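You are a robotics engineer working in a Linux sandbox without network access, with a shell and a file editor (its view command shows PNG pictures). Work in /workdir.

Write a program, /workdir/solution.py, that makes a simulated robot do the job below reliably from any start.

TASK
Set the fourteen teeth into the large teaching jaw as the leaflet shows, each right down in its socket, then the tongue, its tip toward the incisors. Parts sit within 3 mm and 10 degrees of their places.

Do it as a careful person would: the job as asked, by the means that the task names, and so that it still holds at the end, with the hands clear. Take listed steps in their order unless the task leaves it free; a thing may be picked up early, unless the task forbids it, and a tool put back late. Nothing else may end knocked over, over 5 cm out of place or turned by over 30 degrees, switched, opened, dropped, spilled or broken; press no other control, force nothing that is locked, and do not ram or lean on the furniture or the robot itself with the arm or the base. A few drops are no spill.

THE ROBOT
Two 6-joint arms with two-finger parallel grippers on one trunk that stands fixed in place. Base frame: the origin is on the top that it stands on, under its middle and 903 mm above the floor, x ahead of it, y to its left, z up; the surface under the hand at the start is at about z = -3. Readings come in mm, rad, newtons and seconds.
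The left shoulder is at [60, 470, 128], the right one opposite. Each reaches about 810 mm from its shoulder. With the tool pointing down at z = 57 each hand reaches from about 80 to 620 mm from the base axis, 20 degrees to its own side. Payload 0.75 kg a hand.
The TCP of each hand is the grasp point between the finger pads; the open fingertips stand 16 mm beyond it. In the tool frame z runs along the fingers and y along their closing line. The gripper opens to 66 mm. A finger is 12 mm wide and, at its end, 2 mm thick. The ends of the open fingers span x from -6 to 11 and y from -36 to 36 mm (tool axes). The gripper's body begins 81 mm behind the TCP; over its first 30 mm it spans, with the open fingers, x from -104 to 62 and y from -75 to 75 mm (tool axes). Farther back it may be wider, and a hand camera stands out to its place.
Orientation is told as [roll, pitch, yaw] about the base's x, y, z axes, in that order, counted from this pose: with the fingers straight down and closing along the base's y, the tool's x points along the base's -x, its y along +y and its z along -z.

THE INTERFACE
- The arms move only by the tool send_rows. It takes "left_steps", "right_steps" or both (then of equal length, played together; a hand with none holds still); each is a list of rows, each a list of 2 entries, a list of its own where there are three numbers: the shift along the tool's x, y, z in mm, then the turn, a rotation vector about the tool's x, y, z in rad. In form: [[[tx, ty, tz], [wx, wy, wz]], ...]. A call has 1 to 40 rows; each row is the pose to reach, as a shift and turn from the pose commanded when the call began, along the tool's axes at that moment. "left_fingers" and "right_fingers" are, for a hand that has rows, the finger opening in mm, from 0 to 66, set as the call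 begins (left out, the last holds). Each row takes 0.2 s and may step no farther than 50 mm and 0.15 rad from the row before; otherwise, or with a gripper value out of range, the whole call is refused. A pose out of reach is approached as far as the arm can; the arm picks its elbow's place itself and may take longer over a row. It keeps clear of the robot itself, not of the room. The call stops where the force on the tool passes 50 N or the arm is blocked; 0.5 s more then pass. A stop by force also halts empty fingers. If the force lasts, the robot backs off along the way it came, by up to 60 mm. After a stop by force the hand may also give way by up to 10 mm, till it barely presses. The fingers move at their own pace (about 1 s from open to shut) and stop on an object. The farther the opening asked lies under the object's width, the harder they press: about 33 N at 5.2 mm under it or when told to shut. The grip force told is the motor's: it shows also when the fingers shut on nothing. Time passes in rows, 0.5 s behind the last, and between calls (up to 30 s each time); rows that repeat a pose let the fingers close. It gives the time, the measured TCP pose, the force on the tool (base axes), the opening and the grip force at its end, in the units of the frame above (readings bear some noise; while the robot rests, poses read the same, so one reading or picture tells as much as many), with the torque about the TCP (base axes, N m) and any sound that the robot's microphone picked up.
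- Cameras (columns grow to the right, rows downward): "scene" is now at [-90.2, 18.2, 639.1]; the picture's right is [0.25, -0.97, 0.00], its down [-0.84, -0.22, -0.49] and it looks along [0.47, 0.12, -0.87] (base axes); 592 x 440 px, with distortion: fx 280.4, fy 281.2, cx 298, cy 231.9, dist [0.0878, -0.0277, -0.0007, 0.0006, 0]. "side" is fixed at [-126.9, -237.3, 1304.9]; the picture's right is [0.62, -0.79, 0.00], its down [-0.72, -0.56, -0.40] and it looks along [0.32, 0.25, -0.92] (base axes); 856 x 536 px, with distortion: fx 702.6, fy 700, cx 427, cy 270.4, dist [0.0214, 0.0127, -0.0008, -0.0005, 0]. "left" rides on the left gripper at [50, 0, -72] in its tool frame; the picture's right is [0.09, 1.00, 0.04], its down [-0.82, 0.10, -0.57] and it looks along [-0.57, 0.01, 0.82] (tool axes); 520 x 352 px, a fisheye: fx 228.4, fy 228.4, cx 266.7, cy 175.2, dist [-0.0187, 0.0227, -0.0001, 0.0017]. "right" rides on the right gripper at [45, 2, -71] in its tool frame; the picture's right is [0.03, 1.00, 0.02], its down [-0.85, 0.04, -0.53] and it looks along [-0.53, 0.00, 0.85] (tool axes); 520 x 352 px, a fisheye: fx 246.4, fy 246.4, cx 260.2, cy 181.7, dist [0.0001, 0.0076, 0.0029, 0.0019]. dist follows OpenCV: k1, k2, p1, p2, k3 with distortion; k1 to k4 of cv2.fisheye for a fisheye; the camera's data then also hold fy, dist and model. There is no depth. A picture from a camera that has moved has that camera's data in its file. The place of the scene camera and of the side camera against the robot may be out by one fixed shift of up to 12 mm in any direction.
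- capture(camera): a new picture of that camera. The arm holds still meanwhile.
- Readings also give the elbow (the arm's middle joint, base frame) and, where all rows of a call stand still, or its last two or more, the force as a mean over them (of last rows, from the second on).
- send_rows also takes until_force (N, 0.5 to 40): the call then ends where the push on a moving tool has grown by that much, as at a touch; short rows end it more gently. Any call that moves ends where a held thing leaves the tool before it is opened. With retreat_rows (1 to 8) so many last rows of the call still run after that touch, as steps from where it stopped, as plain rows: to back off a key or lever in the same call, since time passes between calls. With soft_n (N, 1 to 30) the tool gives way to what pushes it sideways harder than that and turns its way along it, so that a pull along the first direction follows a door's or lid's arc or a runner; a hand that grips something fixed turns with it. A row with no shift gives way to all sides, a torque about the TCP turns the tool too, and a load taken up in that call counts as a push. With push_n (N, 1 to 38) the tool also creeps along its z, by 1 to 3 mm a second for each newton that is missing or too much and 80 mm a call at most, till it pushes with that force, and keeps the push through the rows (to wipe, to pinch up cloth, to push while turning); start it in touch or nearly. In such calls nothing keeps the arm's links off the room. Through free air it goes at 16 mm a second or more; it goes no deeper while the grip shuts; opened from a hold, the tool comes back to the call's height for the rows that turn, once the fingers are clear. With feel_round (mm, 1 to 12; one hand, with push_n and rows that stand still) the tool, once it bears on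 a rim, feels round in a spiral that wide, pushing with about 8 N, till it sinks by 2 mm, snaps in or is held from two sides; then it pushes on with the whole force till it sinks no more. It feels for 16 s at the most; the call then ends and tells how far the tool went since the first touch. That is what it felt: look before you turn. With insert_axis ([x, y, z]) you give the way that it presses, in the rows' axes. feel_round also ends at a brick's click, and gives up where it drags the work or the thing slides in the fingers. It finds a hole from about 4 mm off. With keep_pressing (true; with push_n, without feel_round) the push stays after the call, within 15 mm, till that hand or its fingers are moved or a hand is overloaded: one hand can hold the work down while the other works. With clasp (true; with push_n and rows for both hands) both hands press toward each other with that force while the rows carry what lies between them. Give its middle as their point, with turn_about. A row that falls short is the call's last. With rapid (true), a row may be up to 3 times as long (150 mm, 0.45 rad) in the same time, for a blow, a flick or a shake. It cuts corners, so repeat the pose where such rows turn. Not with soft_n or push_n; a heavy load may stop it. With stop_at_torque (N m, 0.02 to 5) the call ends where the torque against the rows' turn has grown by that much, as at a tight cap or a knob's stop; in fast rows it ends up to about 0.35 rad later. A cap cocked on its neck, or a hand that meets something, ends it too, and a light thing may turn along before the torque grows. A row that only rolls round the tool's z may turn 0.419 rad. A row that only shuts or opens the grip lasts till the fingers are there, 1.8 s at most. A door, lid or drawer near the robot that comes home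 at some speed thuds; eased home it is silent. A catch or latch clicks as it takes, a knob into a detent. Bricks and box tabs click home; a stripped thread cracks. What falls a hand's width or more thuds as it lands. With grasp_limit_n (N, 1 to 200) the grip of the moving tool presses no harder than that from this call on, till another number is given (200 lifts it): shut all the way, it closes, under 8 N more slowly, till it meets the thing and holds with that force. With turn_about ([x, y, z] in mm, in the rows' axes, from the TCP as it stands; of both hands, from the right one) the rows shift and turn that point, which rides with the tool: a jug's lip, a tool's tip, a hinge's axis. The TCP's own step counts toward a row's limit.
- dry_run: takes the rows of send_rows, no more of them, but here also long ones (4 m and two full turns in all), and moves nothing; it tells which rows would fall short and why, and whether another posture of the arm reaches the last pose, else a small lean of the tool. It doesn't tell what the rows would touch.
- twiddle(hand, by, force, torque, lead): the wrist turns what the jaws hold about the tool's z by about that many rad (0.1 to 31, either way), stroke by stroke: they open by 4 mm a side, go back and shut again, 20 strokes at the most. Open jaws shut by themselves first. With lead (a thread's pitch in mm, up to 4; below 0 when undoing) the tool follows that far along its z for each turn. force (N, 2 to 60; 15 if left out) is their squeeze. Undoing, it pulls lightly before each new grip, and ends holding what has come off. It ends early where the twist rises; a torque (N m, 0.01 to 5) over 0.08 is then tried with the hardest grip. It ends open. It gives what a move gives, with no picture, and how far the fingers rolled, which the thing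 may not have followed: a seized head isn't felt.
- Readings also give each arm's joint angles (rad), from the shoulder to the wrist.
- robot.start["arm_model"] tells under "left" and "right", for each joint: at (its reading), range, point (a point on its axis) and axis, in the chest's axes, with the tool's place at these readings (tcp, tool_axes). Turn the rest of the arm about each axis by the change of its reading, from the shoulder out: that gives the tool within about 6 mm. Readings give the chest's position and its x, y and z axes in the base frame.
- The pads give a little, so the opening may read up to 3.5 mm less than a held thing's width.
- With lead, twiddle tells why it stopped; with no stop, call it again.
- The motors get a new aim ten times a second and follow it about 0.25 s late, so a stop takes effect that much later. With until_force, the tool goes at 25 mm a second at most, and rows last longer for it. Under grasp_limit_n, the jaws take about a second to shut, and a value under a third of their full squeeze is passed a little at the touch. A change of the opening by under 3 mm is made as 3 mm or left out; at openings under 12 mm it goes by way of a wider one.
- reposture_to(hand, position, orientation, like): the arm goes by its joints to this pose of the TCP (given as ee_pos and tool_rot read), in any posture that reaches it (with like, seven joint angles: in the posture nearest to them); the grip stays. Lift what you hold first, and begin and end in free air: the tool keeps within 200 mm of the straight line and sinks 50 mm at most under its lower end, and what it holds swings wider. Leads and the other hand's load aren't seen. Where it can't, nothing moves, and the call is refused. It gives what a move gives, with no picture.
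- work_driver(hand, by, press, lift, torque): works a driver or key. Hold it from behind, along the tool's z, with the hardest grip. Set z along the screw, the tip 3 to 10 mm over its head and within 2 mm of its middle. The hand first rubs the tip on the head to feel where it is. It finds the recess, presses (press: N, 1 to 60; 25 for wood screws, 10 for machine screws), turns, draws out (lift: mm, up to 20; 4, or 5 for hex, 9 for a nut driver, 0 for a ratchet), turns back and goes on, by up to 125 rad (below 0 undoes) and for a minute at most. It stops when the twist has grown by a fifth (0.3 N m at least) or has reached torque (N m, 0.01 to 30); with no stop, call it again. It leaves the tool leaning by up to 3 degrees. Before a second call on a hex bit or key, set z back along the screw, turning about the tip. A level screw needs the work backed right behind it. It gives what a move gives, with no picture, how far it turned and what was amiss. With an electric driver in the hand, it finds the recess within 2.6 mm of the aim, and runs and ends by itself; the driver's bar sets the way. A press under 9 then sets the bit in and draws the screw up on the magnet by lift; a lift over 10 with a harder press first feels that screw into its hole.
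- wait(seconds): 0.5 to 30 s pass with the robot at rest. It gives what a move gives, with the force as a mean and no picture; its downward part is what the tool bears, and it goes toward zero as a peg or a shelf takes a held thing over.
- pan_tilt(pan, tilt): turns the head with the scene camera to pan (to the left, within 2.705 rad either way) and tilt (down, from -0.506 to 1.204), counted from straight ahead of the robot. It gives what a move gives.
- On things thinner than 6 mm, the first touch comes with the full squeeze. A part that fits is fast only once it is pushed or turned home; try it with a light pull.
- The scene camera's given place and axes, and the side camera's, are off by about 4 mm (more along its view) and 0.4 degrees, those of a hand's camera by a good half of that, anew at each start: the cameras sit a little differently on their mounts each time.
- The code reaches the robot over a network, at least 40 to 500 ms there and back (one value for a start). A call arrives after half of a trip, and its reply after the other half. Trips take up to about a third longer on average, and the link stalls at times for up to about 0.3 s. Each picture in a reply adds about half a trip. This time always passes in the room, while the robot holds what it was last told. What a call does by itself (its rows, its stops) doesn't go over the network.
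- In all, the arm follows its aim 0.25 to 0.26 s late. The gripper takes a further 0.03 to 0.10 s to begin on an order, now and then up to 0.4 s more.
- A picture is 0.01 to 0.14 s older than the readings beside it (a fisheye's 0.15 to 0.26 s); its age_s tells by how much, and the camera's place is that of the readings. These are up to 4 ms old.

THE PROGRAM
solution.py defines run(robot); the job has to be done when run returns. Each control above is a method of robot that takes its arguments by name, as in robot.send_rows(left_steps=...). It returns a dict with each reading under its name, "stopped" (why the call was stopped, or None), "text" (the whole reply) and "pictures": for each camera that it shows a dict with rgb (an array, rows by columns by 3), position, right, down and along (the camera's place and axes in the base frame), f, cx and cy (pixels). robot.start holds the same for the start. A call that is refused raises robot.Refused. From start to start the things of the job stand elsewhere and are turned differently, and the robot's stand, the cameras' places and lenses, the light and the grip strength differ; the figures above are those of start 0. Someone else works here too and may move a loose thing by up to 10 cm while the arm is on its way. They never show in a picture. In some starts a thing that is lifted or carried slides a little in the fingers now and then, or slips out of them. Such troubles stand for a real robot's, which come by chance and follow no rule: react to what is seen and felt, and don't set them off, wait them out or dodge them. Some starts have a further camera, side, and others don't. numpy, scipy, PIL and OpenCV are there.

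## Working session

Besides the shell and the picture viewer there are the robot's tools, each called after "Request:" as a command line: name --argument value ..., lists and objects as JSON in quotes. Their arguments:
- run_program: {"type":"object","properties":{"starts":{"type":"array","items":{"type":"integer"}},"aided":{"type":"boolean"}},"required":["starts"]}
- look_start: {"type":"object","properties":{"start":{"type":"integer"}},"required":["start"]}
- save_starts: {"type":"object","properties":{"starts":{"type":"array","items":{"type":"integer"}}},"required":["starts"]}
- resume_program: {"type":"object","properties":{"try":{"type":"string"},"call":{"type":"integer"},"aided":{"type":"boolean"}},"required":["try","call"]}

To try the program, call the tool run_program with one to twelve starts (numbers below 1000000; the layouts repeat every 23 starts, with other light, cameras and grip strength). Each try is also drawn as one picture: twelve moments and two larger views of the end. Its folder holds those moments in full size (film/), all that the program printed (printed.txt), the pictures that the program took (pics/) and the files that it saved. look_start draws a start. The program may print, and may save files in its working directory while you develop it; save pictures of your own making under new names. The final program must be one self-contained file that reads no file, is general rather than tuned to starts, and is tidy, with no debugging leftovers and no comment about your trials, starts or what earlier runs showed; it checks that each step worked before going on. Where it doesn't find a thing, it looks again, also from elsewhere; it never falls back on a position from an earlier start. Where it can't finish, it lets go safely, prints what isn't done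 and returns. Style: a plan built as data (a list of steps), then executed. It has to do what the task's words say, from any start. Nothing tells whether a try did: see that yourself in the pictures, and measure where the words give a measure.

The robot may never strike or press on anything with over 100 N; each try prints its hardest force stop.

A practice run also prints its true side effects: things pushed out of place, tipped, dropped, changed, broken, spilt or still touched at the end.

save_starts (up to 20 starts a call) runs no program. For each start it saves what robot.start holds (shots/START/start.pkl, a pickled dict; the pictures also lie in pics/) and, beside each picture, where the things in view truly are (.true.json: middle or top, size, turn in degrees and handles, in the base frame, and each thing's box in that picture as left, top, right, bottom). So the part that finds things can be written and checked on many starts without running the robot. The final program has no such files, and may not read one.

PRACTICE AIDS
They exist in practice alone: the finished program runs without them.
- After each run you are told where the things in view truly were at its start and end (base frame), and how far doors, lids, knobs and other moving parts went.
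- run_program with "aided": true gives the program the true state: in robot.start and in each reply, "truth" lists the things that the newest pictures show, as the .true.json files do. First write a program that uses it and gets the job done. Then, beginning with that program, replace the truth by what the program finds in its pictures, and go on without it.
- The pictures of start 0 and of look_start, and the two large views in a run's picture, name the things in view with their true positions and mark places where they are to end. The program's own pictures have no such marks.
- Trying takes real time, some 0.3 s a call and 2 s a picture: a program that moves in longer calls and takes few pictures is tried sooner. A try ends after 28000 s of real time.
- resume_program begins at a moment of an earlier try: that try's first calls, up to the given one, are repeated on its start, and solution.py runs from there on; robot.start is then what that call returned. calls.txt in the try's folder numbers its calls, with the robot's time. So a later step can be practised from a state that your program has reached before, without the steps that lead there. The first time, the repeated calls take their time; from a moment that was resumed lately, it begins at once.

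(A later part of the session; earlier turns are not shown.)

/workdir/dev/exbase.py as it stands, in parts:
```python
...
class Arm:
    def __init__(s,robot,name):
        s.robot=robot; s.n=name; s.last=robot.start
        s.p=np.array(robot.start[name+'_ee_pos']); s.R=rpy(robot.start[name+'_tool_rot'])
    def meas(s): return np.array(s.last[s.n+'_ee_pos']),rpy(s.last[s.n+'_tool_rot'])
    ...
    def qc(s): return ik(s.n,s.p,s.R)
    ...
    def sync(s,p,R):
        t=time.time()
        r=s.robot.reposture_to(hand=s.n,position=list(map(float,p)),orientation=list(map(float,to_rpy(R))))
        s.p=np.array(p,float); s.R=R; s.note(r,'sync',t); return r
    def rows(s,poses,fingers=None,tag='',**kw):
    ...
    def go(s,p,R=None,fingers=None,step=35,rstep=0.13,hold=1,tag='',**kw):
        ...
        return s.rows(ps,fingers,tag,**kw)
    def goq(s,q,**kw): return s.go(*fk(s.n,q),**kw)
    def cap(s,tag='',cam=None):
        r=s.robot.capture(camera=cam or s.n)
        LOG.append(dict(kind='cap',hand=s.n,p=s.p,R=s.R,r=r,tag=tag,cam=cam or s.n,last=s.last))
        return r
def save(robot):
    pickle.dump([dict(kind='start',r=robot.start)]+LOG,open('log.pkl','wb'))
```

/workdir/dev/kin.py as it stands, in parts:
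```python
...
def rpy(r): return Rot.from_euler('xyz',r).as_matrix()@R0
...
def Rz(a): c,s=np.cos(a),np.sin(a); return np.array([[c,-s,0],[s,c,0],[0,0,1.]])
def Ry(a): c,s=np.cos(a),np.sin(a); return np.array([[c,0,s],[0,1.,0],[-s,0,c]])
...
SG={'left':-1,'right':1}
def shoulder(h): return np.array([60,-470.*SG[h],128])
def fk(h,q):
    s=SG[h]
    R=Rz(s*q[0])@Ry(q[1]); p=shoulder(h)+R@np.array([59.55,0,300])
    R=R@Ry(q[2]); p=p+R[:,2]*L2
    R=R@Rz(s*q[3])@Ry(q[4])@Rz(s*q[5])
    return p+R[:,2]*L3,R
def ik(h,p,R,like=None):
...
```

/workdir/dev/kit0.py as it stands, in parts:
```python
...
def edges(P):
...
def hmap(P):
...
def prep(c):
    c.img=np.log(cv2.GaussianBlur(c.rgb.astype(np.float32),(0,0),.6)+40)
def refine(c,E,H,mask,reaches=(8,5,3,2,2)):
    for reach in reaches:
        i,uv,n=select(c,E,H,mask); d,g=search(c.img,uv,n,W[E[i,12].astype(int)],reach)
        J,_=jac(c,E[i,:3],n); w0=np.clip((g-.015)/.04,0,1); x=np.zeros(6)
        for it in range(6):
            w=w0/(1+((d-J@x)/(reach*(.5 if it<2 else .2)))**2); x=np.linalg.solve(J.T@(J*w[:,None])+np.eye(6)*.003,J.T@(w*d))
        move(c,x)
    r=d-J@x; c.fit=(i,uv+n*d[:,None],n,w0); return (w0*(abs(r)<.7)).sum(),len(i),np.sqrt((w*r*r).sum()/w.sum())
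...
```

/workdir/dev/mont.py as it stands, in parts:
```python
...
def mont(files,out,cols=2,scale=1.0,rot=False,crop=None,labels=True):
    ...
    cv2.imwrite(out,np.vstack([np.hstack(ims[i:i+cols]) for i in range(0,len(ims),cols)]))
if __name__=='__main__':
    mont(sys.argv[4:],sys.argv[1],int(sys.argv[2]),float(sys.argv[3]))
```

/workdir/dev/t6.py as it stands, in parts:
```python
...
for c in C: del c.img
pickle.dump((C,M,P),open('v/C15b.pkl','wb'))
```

View /workdir/v/a.png

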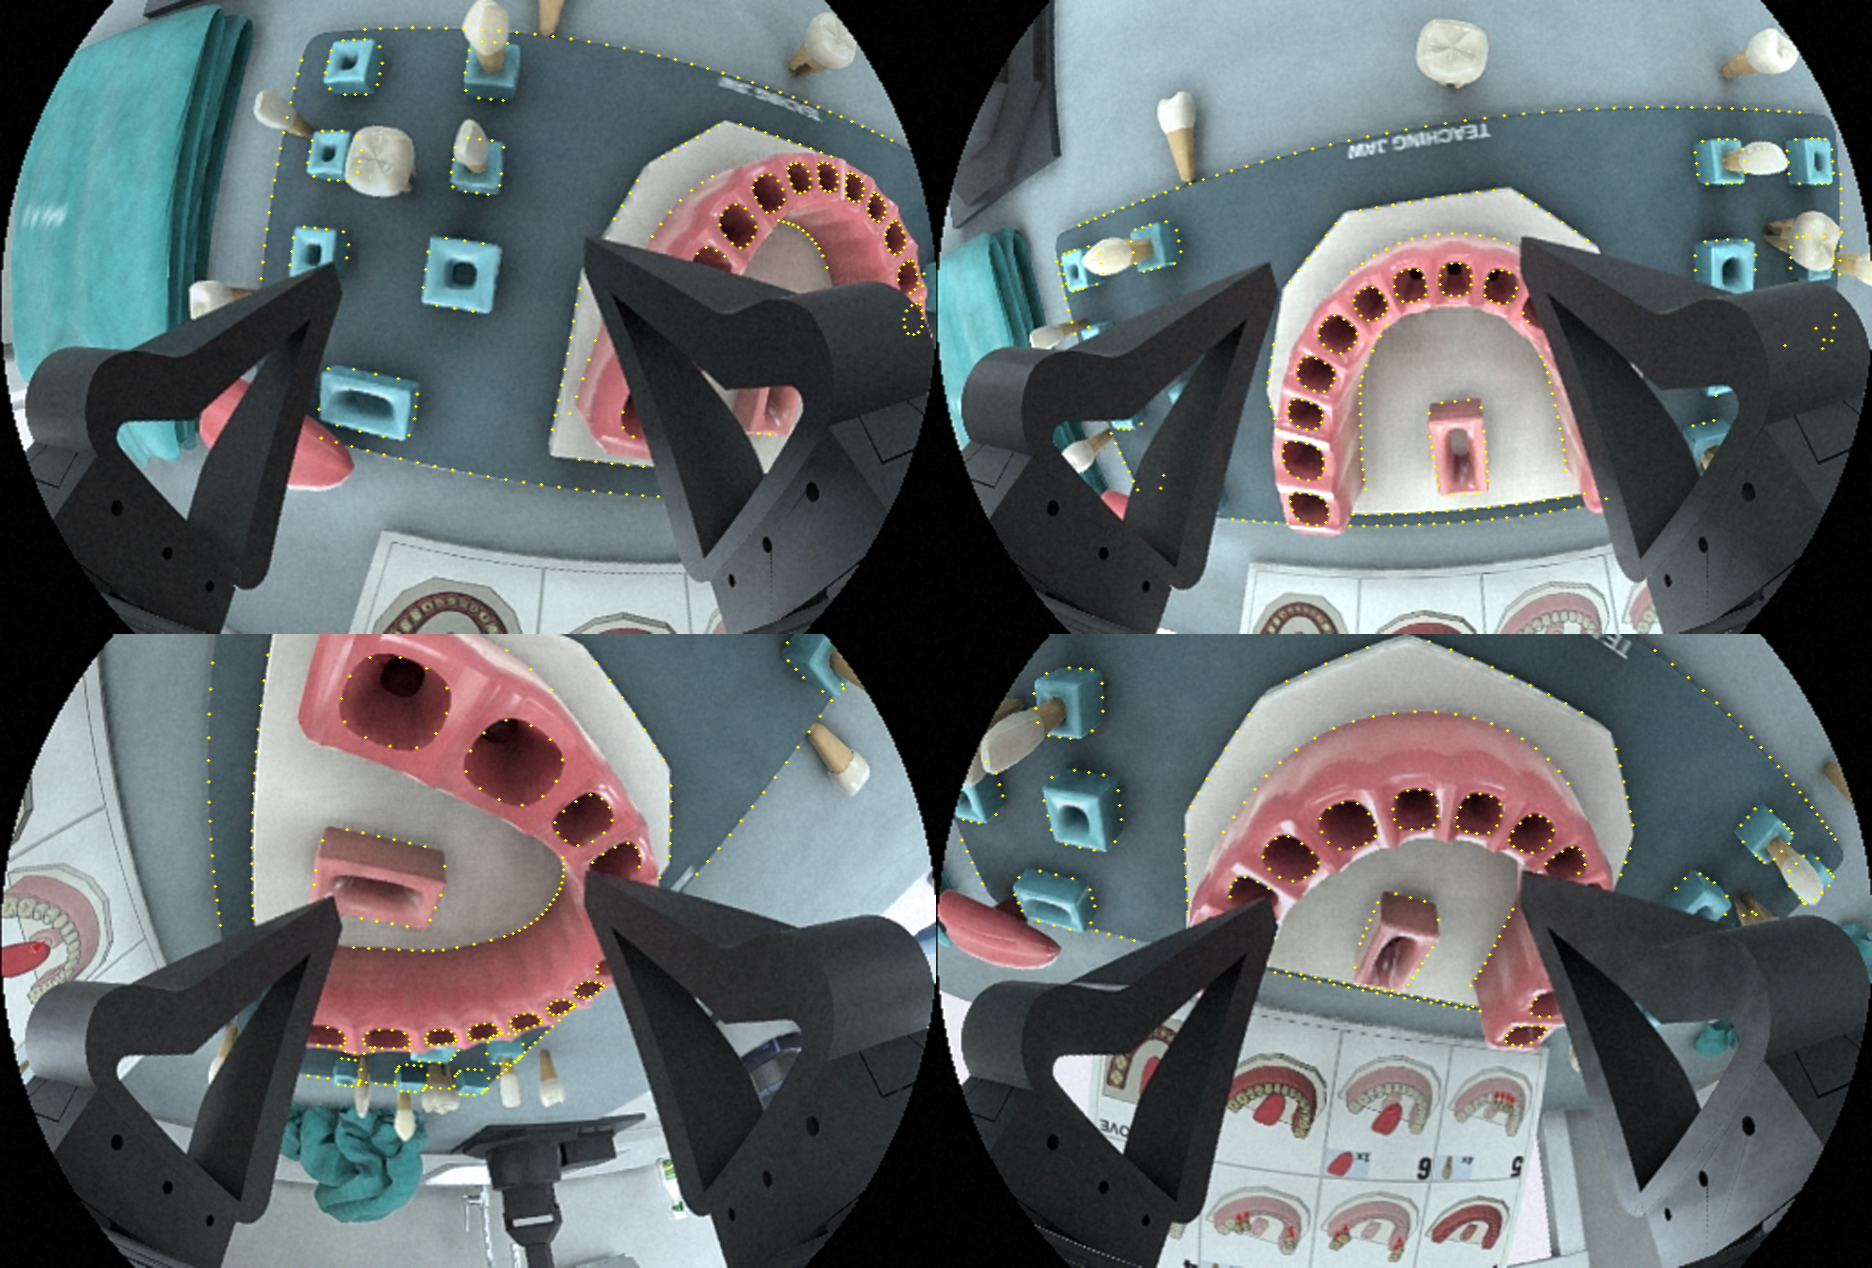

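```bash
cd /workdir; cat > dev/t7.py <<'E'
import sys; sys.path.insert(0,'dev')
from cam import *; from kin import *; from kit0 import *
from scipy.optimize import least_squares
np.set_printoptions(precision=2,suppress=True,linewidth=200)
C,M,P=pickle.load(open('v/C15b.pkl','rb'))
E=edges(P); H=hmap(P)
def frames(h,q):
    s=SG[h]; o=shoulder(h); R=Rz(s*q[0]); F=[(o,R[:,2]*s),(o,R[:,1])]
    R=R@Ry(q[1]); e=o+R@np.array([59.55,0,300]); F.append((e,R[:,1])); R=R@Ry(q[2]); w=e+R[:,2]*L2; F.append((w,R[:,2]*s)); R=R@Rz(s*q[3]); F.append((w,R[:,1])); R=R@Ry(q[4]); F.append((w,R[:,2]*s)); R=R@Rz(s*q[5])
    return F,R,e,w,o
def grav(h,q):
    F,R,e,w,o=frames(h,q); ms=[(1,.8,(o+e)/2),(2,.8,(e+w)/2),(5,1.,w+R@[-8,0,80])]
    return np.array([sum(m*np.cross(c-F[j][0],[0,0,-9.8])@F[j][1]/1000 for k,m,c in ms if j<=k) for j in range(6)])
prev={}
for c in C:
    r=c.e['last']; h=c.hand; p=np.array(r[h+'_ee_pos']); R=rpy(r[h+'_tool_rot']); c.q=ik(h,p,R); c.qc=ik(h,c.e['p'],c.e['R'])
    c.cp=R.T@(c.p0-p); c.cR=R.T@c.R0; c.g=grav(h,c.q)
    prep(c); q=refine(c,E,H,M[h],(2,)); i,uv,n,w=c.fit; J,_=jac(c,E[i,:3],n); c.info=J.T@(J*w[:,None]); c.L=np.linalg.cholesky(np.linalg.inv(np.linalg.inv(c.info)*1+np.eye(6)*.3**2)).T
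    del c.img
for h in M:
    cs=[c for c in C if c.hand==h]; print(h,np.mean([c.cp for c in cs],0),np.std([c.cp for c in cs],0))
def pred(x,c,mode):
    k=0 if c.hand=='left' else 1; y=x[5+k*30:35+k*30]
    q=c.q+y[:6]/100
    if 'g' in mode: q=q+y[12:18]*c.g/100
    if 'b' in mode: q=q+y[18:24]*np.tanh(c.g/np.array([1,.1,.1,.02,.02,.01]))/100
    if 's' in mode: q=q+y[24:30]*(c.q-[.7,.2,1.5,0,1.4,0])/100
    p,R=fk(c.hand,q); p=p+R@(c.cp+y[6:9]); R=R@c.cR@Rot.from_rotvec(y[9:12]/100).as_matrix()
    Rk=Rz(x[3]/100); return (p-x[:3])@Rk/(x[4]/100),Rk.T@R
def err(x,c,mode):
    p,R=pred(x,c,mode); return np.r_[(c.p-p)@R,Rot.from_matrix(R.T@c.R).as_rotvec()*200]
x0=np.r_[365,-99,-1,np.radians(-92)*100,96.5,np.zeros(60)]
pw=np.r_[np.zeros(5),np.tile(np.r_[[.1]*6,[.3]*3,[2]*3,[.05]*18],2)]
if __name__=='__main__':
  for mode in ('','g','gb','gbs'):
    s=least_squares(lambda x:np.r_[np.concatenate([c.L@err(x,c,mode) for c in C]),pw*(x-x0)],x0,loss='soft_l1',f_scale=3,max_nfev=12)
    x=s.x; e=np.array([err(x,c,mode) for c in C])
    print(mode,s.cost,x[:3],np.degrees(x[3]/100),x[4],'\n',x[5:35].reshape(5,6),'\n',x[35:].reshape(5,6),'\n rms',e.std(0))
  for c in C:
    Rk=Rz(x[3]/100); k=0 if c.hand=='left' else 1; y=x[5+k*30:35+k*30]
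    R=Rk@c.R@Rot.from_rotvec(y[9:12]/100).as_matrix().T@c.cR.T; p=Rk@c.p*x[4]/100+x[:3]-R@(c.cp+y[6:9])
    c.dq=ik(c.hand,p,R)-c.q
  pickle.dump([(c.hand,c.q,c.qc,c.g,c.dq) for c in C],open('v/dq15.pkl','wb'))
E
time python3 dev/t7.py
cat > dev/plot.py <<'E'
import cv2,numpy as np
def plot(x,y,t='',c=None,w=310,h=240):
    im=np.full((h,w,3),255,np.uint8); x=np.array(x,float); y=np.array(y,float)
    x0,x1,y0,y1=x.min(),x.max()+1e-9,y.min(),y.max()+1e-9
    cols=[(200,0,0),(0,0,220),(0,150,0),(150,0,150),(0,140,200)]
    for i,(a,b) in enumerate(zip(x,y)): cv2.circle(im,(int(10+(a-x0)/(x1-x0)*(w-20)),int(h-20-(b-y0)/(y1-y0)*(h-45))),2,cols[0 if c is None else int(c[i])%5],-1)
    cv2.putText(im,f'{t} y {y0:.1f}..{y1:.1f}',(3,12),0,.42,(0,0,0)); cv2.putText(im,f'{x0:.2f}..{x1:.2f}',(3,h-4),0,.42,(0,0,0)); cv2.rectangle(im,(0,0),(w-1,h-1),(0,0,0)); return im
E
python3 -c "
import sys; sys.path.insert(0,'dev')
from plot import *; from mont import mont; import pickle
D=pickle.load(open('v/dq15.pkl','rb')); ims=[]
for h in('right','left'):
    d=[x for x in D if x[0]==h]; q,qc,g,dq=[np.array([x[k] for x in d]) for k in (1,2,3,4)]
    sg=np.vstack([np.zeros(6),np.diff(q,axis=0)])>0
    ims+=[plot(q[:,j],dq[:,j]*1000,f'{h} dq{j} vs q',sg[:,j]) for j in range(6)]
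    ims+=[plot(g[:,j] if j else (qc-q)[:,j]*1000,dq[:,j]*1000,f'dq{j} vs g',sg[:,j]) for j in range(6)]
mont(ims,'v/a.png',6)
"
```

```text
left [ 51.25   3.72 -71.95] [0.18 0.23 0.23]
right [ 47.68   8.59 -75.77] [0.18 0.18 0.18]
 641.459653465035 [363.8  -97.68  -0.69] -91.2134761031628 97.074158736282 
 [[-0.1   0.78 -0.   -1.34  2.12  5.99]
 [-1.43 -0.94  0.6  -0.66  0.12  0.18]
 [ 0.    0.   -0.    0.    0.   -0.  ]
 [ 0.    0.   -0.    0.   -0.    0.  ]
 [ 0.   -0.    0.    0.    0.    0.  ]] 
 [[ 0.73  1.16 -0.91 -0.55  0.66  9.32]
 [-0.1   1.43 -1.88 -0.6   0.18  0.43]
 [ 0.    0.    0.    0.    0.    0.  ]
 [ 0.    0.    0.    0.    0.    0.  ]
 [ 0.    0.    0.    0.    0.    0.  ]] 
 rms [0.61 0.91 0.79 0.77 0.62 0.47]
g 1187.699355070593 [362.83 -97.78  -0.65] -91.16412452938808 96.848033926968 
 [[ 0.37  2.41 -0.57 -1.78  2.63  4.75]
 [-1.99 -2.8   0.02 -0.41  1.59 -1.5 ]
 [-0.   -0.16  0.02 -0.64 -0.53 -0.03]
 [-0.    0.   -0.   -0.    0.   -0.  ]
 [ 0.   -0.   -0.    0.   -0.   -0.  ]] 
 [[ 0.91  0.8  -0.74 -0.56  0.54  6.31]
 [-0.68  3.39 -1.69 -0.52 -1.44  3.07]
 [-0.    0.04  0.02 -0.28  0.07 -0.02]
 [ 0.    0.    0.    0.    0.    0.  ]
 [ 0.    0.    0.    0.    0.    0.  ]] 
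 rms [1.08 0.96 0.83 0.93 1.   0.61]
gb 790.0466762769496 [362.77 -97.76   0.28] -91.1441719948892 96.92224234048783 
 [[ 0.27  0.91 -0.72 -1.49  2.5   5.53]
 [-1.82 -2.04 -0.2  -0.47  0.82 -0.61]
 [ 0.   -0.13  0.32 -0.32 -1.   -0.  ]
 [-0.    0.92 -0.73  0.03  0.04 -0.51]
 [-0.    0.    0.    0.   -0.    0.  ]] 
 [[ 0.87  0.32 -0.7  -0.54  0.64  7.57]
 [-0.4   2.41 -2.22 -0.54 -0.73  1.93]
 [ 0.    0.04  0.2  -0.21 -0.05 -0.  ]
 [-0.    0.32 -0.7  -0.05 -0.04 -0.36]
 [ 0.    0.    0.    0.    0.    0.  ]] 
 rms [0.78 0.91 0.79 0.79 0.77 0.51]
gbs 4463.103377329827 [365.32 -99.3   -1.29] -91.30991729313777 97.38578616355906 
 [[-0.9   0.1   0.04 -0.41  0.51  2.01]
 [-0.29 -0.29 -0.11 -0.66  1.11 -1.46]
 [-0.    0.15  0.14 -0.   -0.03 -0.  ]
 [-0.    0.1   0.04 -0.05 -0.21 -0.03]
 [-0.34 -0.08 -0.01 -0.03 -0.15  0.09]] 
 [[-0.5   0.07 -0.08  0.34  0.38  4.22]
 [-0.4   1.27 -0.22 -0.5  -1.37  3.35]
 [ 0.    0.07 -0.09  0.    0.05 -0.  ]
 [ 0.    0.07 -0.08 -0.02  0.03 -0.05]
 [ 0.37 -0.08 -0.04 -0.07 -0.21  0.09]] 
 rms [2.64 1.92 1.43 1.78 2.08 1.21]
real	0m32.524s
user	0m35.771s
sys	0m0.196s
```

View /workdir/v/a.png

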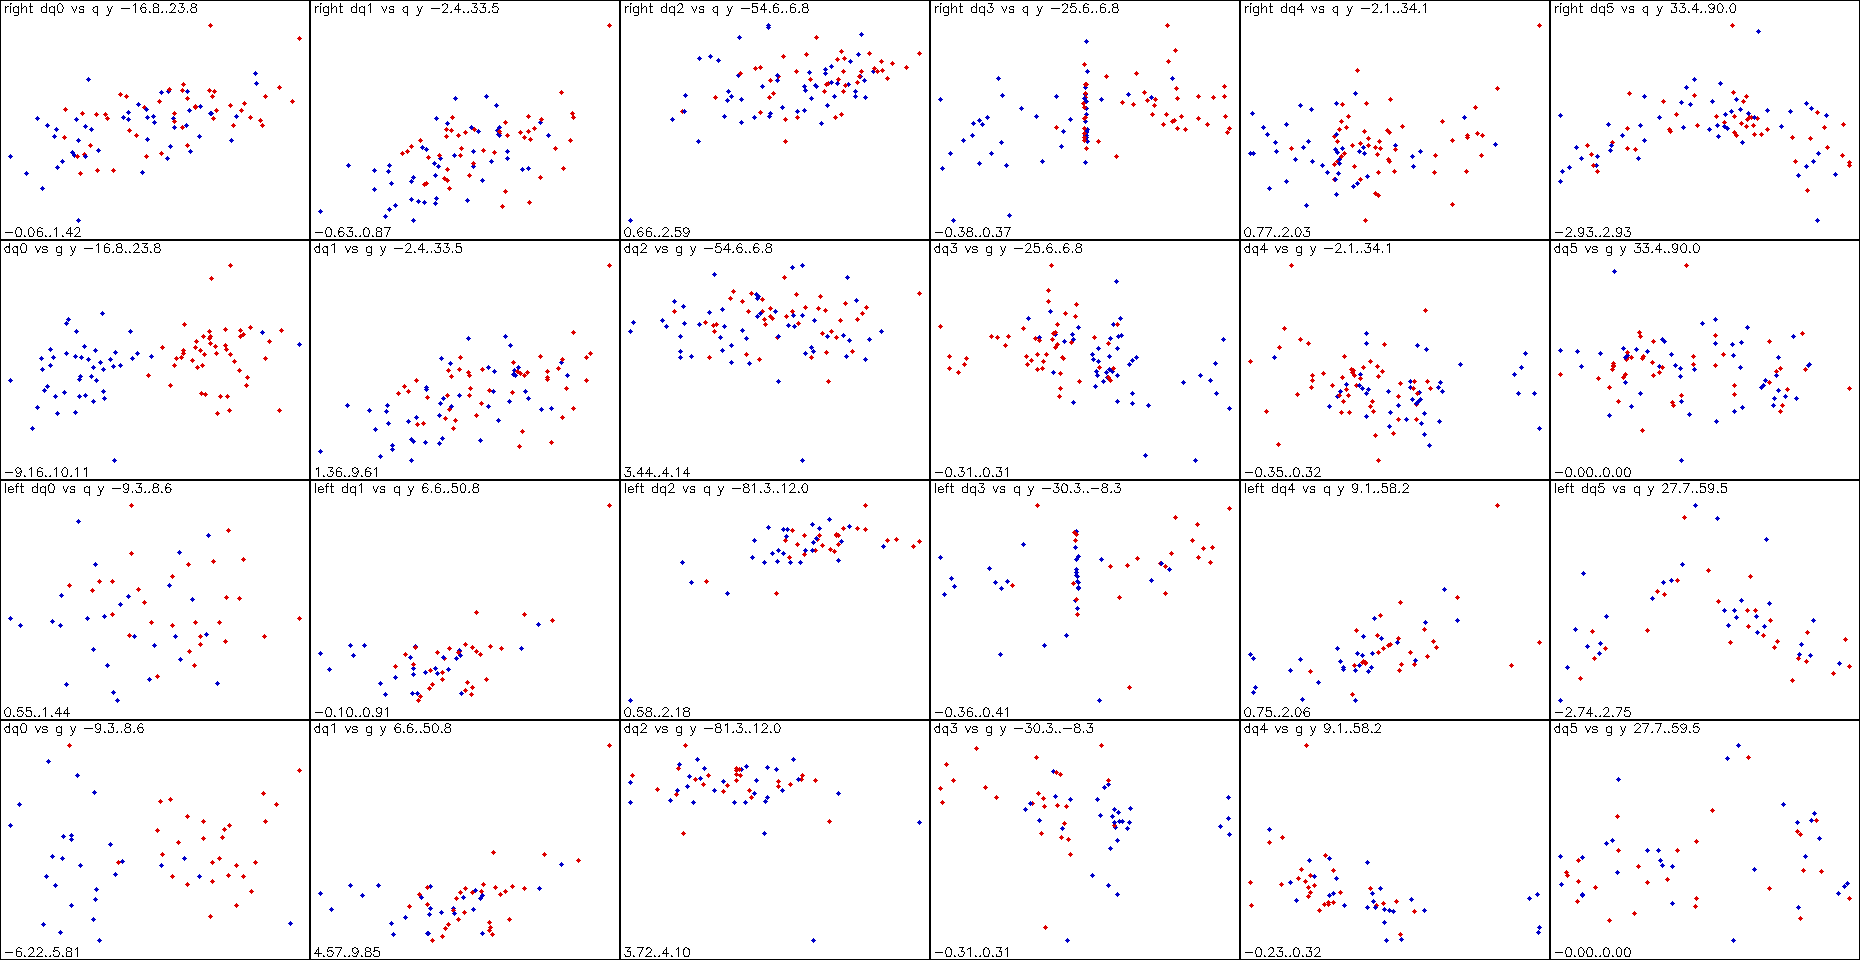

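```bash
cd /workdir; python3 - <<'E'
import re
s=open('dev/t7.py').read()
s=s.replace("""    s=least_squares(lambda x:np.r_[np.concatenate([c.L@err(x,c,mode) for c in C]),pw*(x-x0)],x0,loss='soft_l1',f_scale=3,max_nfev=12)
    x=s.x; e""","""    f=lambda x:np.r_[np.concatenate([c.L@err(x,c,mode) for c in C]),pw*(x-x0)]
    x=x0.copy()
    for it in range(4):
        r=f(x); J=np.stack([(f(x+np.eye(len(x))[k]*1e-3)-r)*1e3 for k in range(len(x))],1); w=1/(1+(r/3)**2) if it>1 else r*0+1
        x=x-np.linalg.solve(J.T@(J*w[:,None]),J.T@(w*r))
    cost=np.log(1+(f(x)/3)**2).sum()*9; e""").replace("s.cost","cost").replace("('','g','gb','gbs')","('gbs','gb','g','')")
s=s.replace("'\\n rms',e.std(0))","'\\n rms',e.std(0),'tcp',np.std(e[:,:3]+np.cross(e[:,3:]/200,[0,0,100]),0))")
open('dev/t7.py','w').write(s)
E
time python3 dev/t7.py
python3 -c "
import sys; sys.path.insert(0,'dev')
from plot import *; from mont import mont; import pickle
D=pickle.load(open('v/dq15.pkl','rb')); ims=[]
for h in('right','left'):
    d=[x for x in D if x[0]==h]; q,qc,g,dq=[np.array([x[k] for x in d]) for k in (1,2,3,4)]
    sg=np.vstack([np.zeros(6),np.diff(q,axis=0)])>0
    ims+=[plot(q[:,j],dq[:,j]*1000,f'{h} dq{j} vs q',sg[:,j]) for j in range(6)]
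    ims+=[plot(g[:,j],(q-qc)[:,j]*1000,f'track{j} vs g',sg[:,j]) for j in range(6)]
mont(ims,'v/a.png',6)
"
```

```text
left [ 51.25   3.72 -71.95] [0.18 0.23 0.23]
right [ 47.68   8.59 -75.77] [0.18 0.18 0.18]
gbs 1041.220517532103 [363.71 -97.64   1.54] -91.21313917390304 97.14628307011827 
 [[-0.16  0.06 -0.6  -1.38  2.27  6.01]
 [-1.26 -0.97 -0.5  -0.55  0.16  0.18]
 [ 0.    0.04  0.75 -1.33 -2.62  0.07]
 [ 0.    0.23 -2.4  -0.02 -0.01  0.18]
 [ 0.26 -0.27  0.13 -0.62 -0.82  0.05]] 
 [[ 0.76 -0.06 -0.37 -0.59  0.89  9.59]
 [ 0.06  1.31 -2.9  -0.54  0.29  0.22]
 [ 0.    0.2   0.2  -0.84 -1.4   0.08]
 [ 0.   -0.26 -1.48 -0.04 -0.01 -0.24]
 [ 0.01 -0.77  0.17 -0.12 -0.51  0.02]] 
 rms [0.63 0.85 0.74 0.65 0.59 0.44] tcp [0.43 0.64 0.74]
gb 1075.573852333802 [363.64 -98.09   0.95] -91.23268841554763 97.03638133978293 
 [[-0.02  0.24 -0.26 -1.37  2.17  6.02]
 [-1.4  -0.98 -0.75 -0.63  0.13  0.17]
 [ 0.   -0.05  0.3  -0.58 -0.89  0.11]
 [ 0.    0.98 -1.05 -0.02 -0.01 -0.17]
 [ 0.    0.    0.    0.    0.    0.  ]] 
 [[ 0.71  0.12 -0.2  -0.58  0.81  9.55]
 [-0.06  1.31 -2.6  -0.58  0.3   0.25]
 [ 0.    0.05  0.04 -0.5  -0.17  0.07]
 [ 0.    0.47 -0.79 -0.04 -0.02 -0.38]
 [ 0.    0.    0.    0.    0.    0.  ]] 
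 rms [0.62 0.86 0.76 0.67 0.62 0.44] tcp [0.43 0.65 0.76]
g 1079.7856639469821 [363.64 -98.1    0.86] -91.23328757649628 97.03928756100599 
 [[-0.02  1.23 -1.32 -1.37  2.15  6.03]
 [-1.41 -0.98 -0.72 -0.63  0.12  0.16]
 [ 0.   -0.05  0.31 -0.67 -0.92 -7.44]
 [ 0.    0.    0.    0.    0.    0.  ]
 [ 0.    0.    0.    0.    0.    0.  ]] 
 [[  0.7    0.59  -0.98  -0.58   0.8    9.56]
 [ -0.06   1.31  -2.57  -0.58   0.3    0.25]
 [  0.     0.05   0.04  -0.71  -0.24 -22.11]
 [  0.     0.     0.     0.     0.     0.  ]
 [  0.     0.     0.     0.     0.     0.  ]] 
 rms [0.63 0.86 0.76 0.67 0.61 0.44] tcp [0.44 0.64 0.76]
 1148.989837834362 [363.8  -97.72  -0.74] -91.21620563435292 97.07431403630417 
 [[-0.09  0.79  0.   -1.36  2.1   5.98]
 [-1.44 -0.96  0.6  -0.66  0.12  0.17]
 [ 0.    0.    0.    0.    0.    0.  ]
 [ 0.    0.    0.    0.    0.    0.  ]
 [ 0.    0.    0.    0.    0.    0.  ]] 
 [[ 0.73  1.15 -0.89 -0.55  0.64  9.51]
 [-0.08  1.34 -1.85 -0.61  0.29  0.28]
 [ 0.    0.    0.    0.    0.    0.  ]
 [ 0.    0.    0.    0.    0.    0.  ]
 [ 0.    0.    0.    0.    0.    0.  ]] 
 rms [0.61 0.91 0.79 0.76 0.62 0.47] tcp [0.42 0.66 0.79]
real	0m14.517s
user	0m16.167s
sys	0m0.196s
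```

View /workdir/v/a.png

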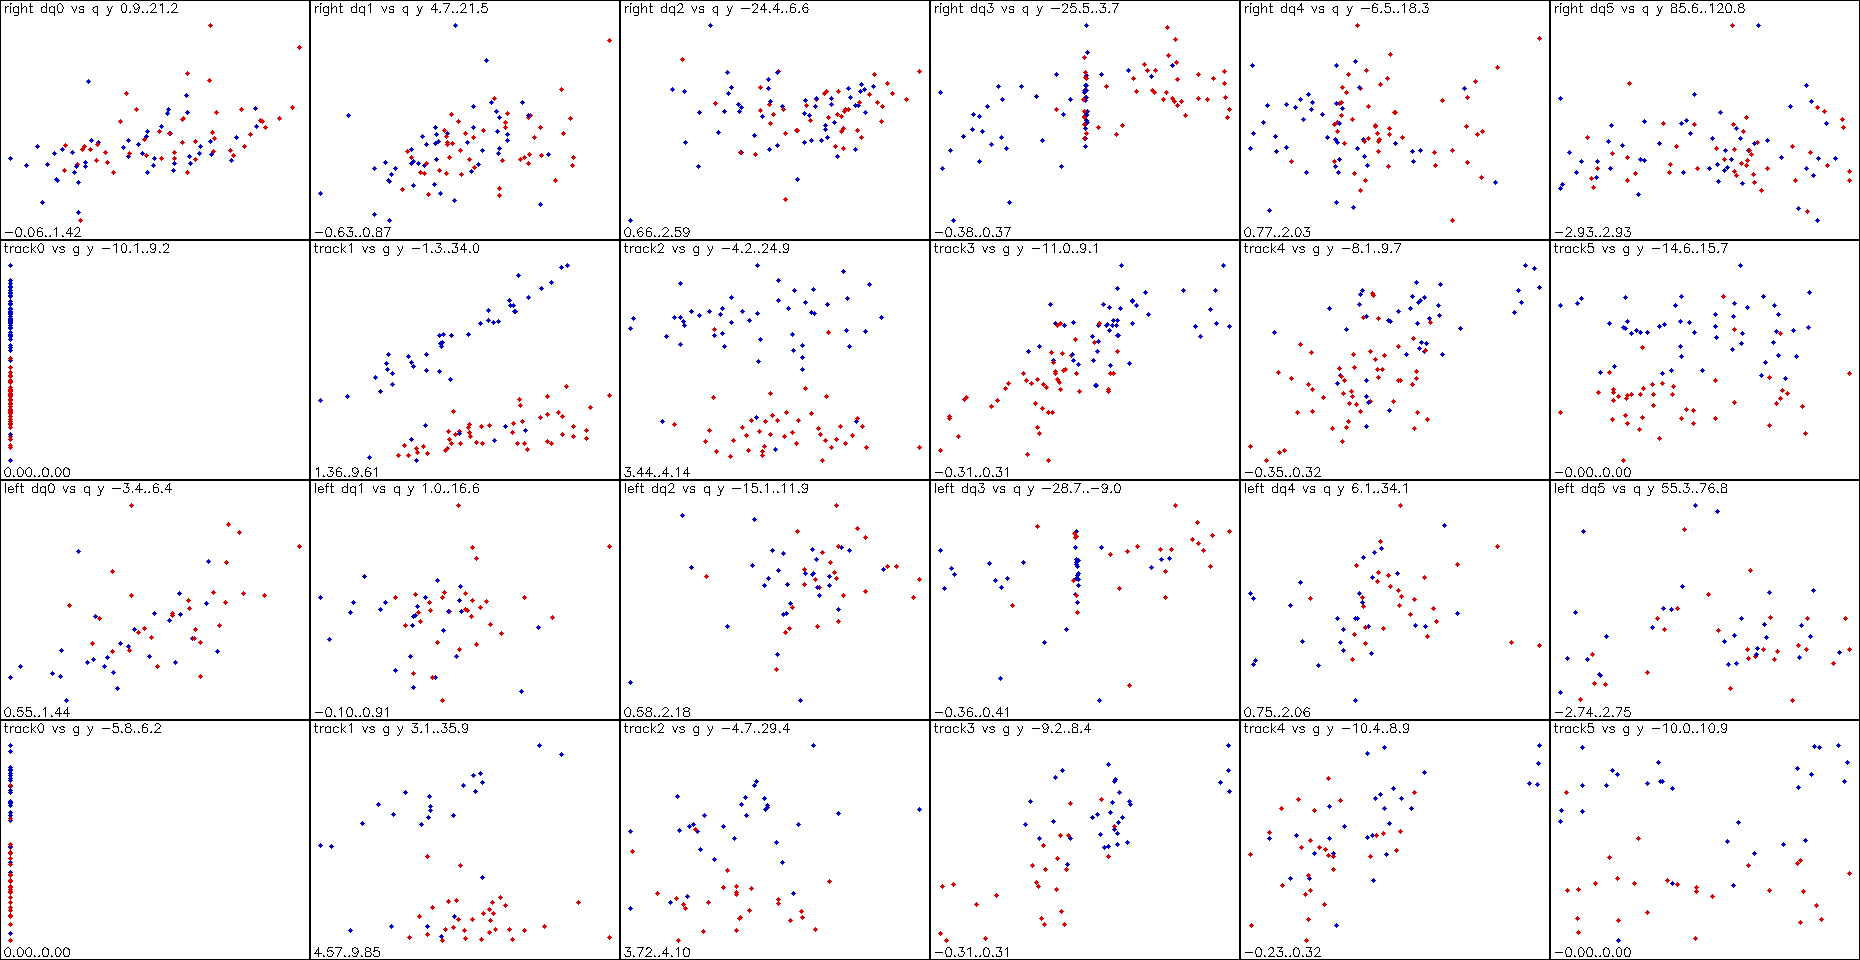

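```bash
cd /workdir; python3 - <<'E'
s=open('dev/exbase.py').read()
s=s.replace("    def goq(s,q,**kw): return s.go(*fk(s.n,q),**kw)\n","""    def goq(s,q,fingers=None,tag='',**kw):
        q0=s.qc(); n=int(np.ceil(max(np.abs(q-q0).max()/.06,1))); ps=[fk(s.n,q0+(q-q0)*k/n) for k in range(1,n+1)]; ps.append(ps[-1])
        for k in range(0,len(ps),30): r=s.rows(ps[k:k+30],fingers,tag,**kw)
        return r
""")
open('dev/exbase.py','w').write(s)
E
cat > dev/ex4.py <<'E'
def lookat(h,eye,target,down):
    z=np.array(target,float)-eye; z/=np.linalg.norm(z); y=np.array(down,float); y-=z*(y@z); y/=np.linalg.norm(y); x=np.cross(y,z)
    Rc=np.stack([x,y,z],1); cR=np.array([[0,1,0],[-.83,0,-.56],[-.56,0,.83]]).T; R=Rot.from_matrix(Rc@cR.T).as_matrix()
    return np.array(eye)-R@[50,0,-72],R
def run(robot):
    a=Arm(robot,'right'); b=Arm(robot,'left')
    try:
        a.sync([330,-300,230],rpy([0,0,0])); b.sync([330,330,260],rpy([0,0,0]))
        a.go([180,-200,200])
        for w in (66,50,40,30,20,10,0,66):
            a.go(a.p,fingers=w,hold=6); a.cap('own')
        b.go([180,200,200])
        for w in (66,50,40,30,20,10,0,66):
            b.go(b.p,fingers=w,hold=6); b.cap('own')
        b.go([250,330,300])
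        R=rpy([np.radians(55),0,0]); q=ik('right',np.array([190,110,190.]),R); print(q)
        a.goq(q)
        p,R=lookat('left',np.array([255,215,385.]),[230,110,170],[-1,0,0]); qb=ik('left',p,R); print(qb)
        b.goq(qb)
        for w,rng in ((66,np.arange(-170,171,20)),(24,np.arange(170,-171,-30))):
            for t in rng:
                q[5]=np.radians(t); a.goq(q.copy(),fingers=w); b.last=a.last; b.cap('turn')
    finally:
        save(robot)
E
cat dev/kin.py dev/exbase.py dev/ex4.py > solution.py; python3 -c "
exec(open('solution.py').read())
print(ik('right',np.array([190,110,190.]),rpy([np.radians(55),0,0])))
p,R=lookat('left',np.array([255,215,385.]),[230,110,170],[-1,0,0]); print(p,R,ik('left',p,R))"
```

```text
[1.3 0.3 1.6 0.7 0.4 0.8]
[244.7 176.8 306.8] [[ 0.9 -0.   0.5]
 [ 0.2 -0.9 -0.4]
 [ 0.4  0.4 -0.8]] [ 1.2 -0.4  1.8 -0.3  1.1 -1.8]
```

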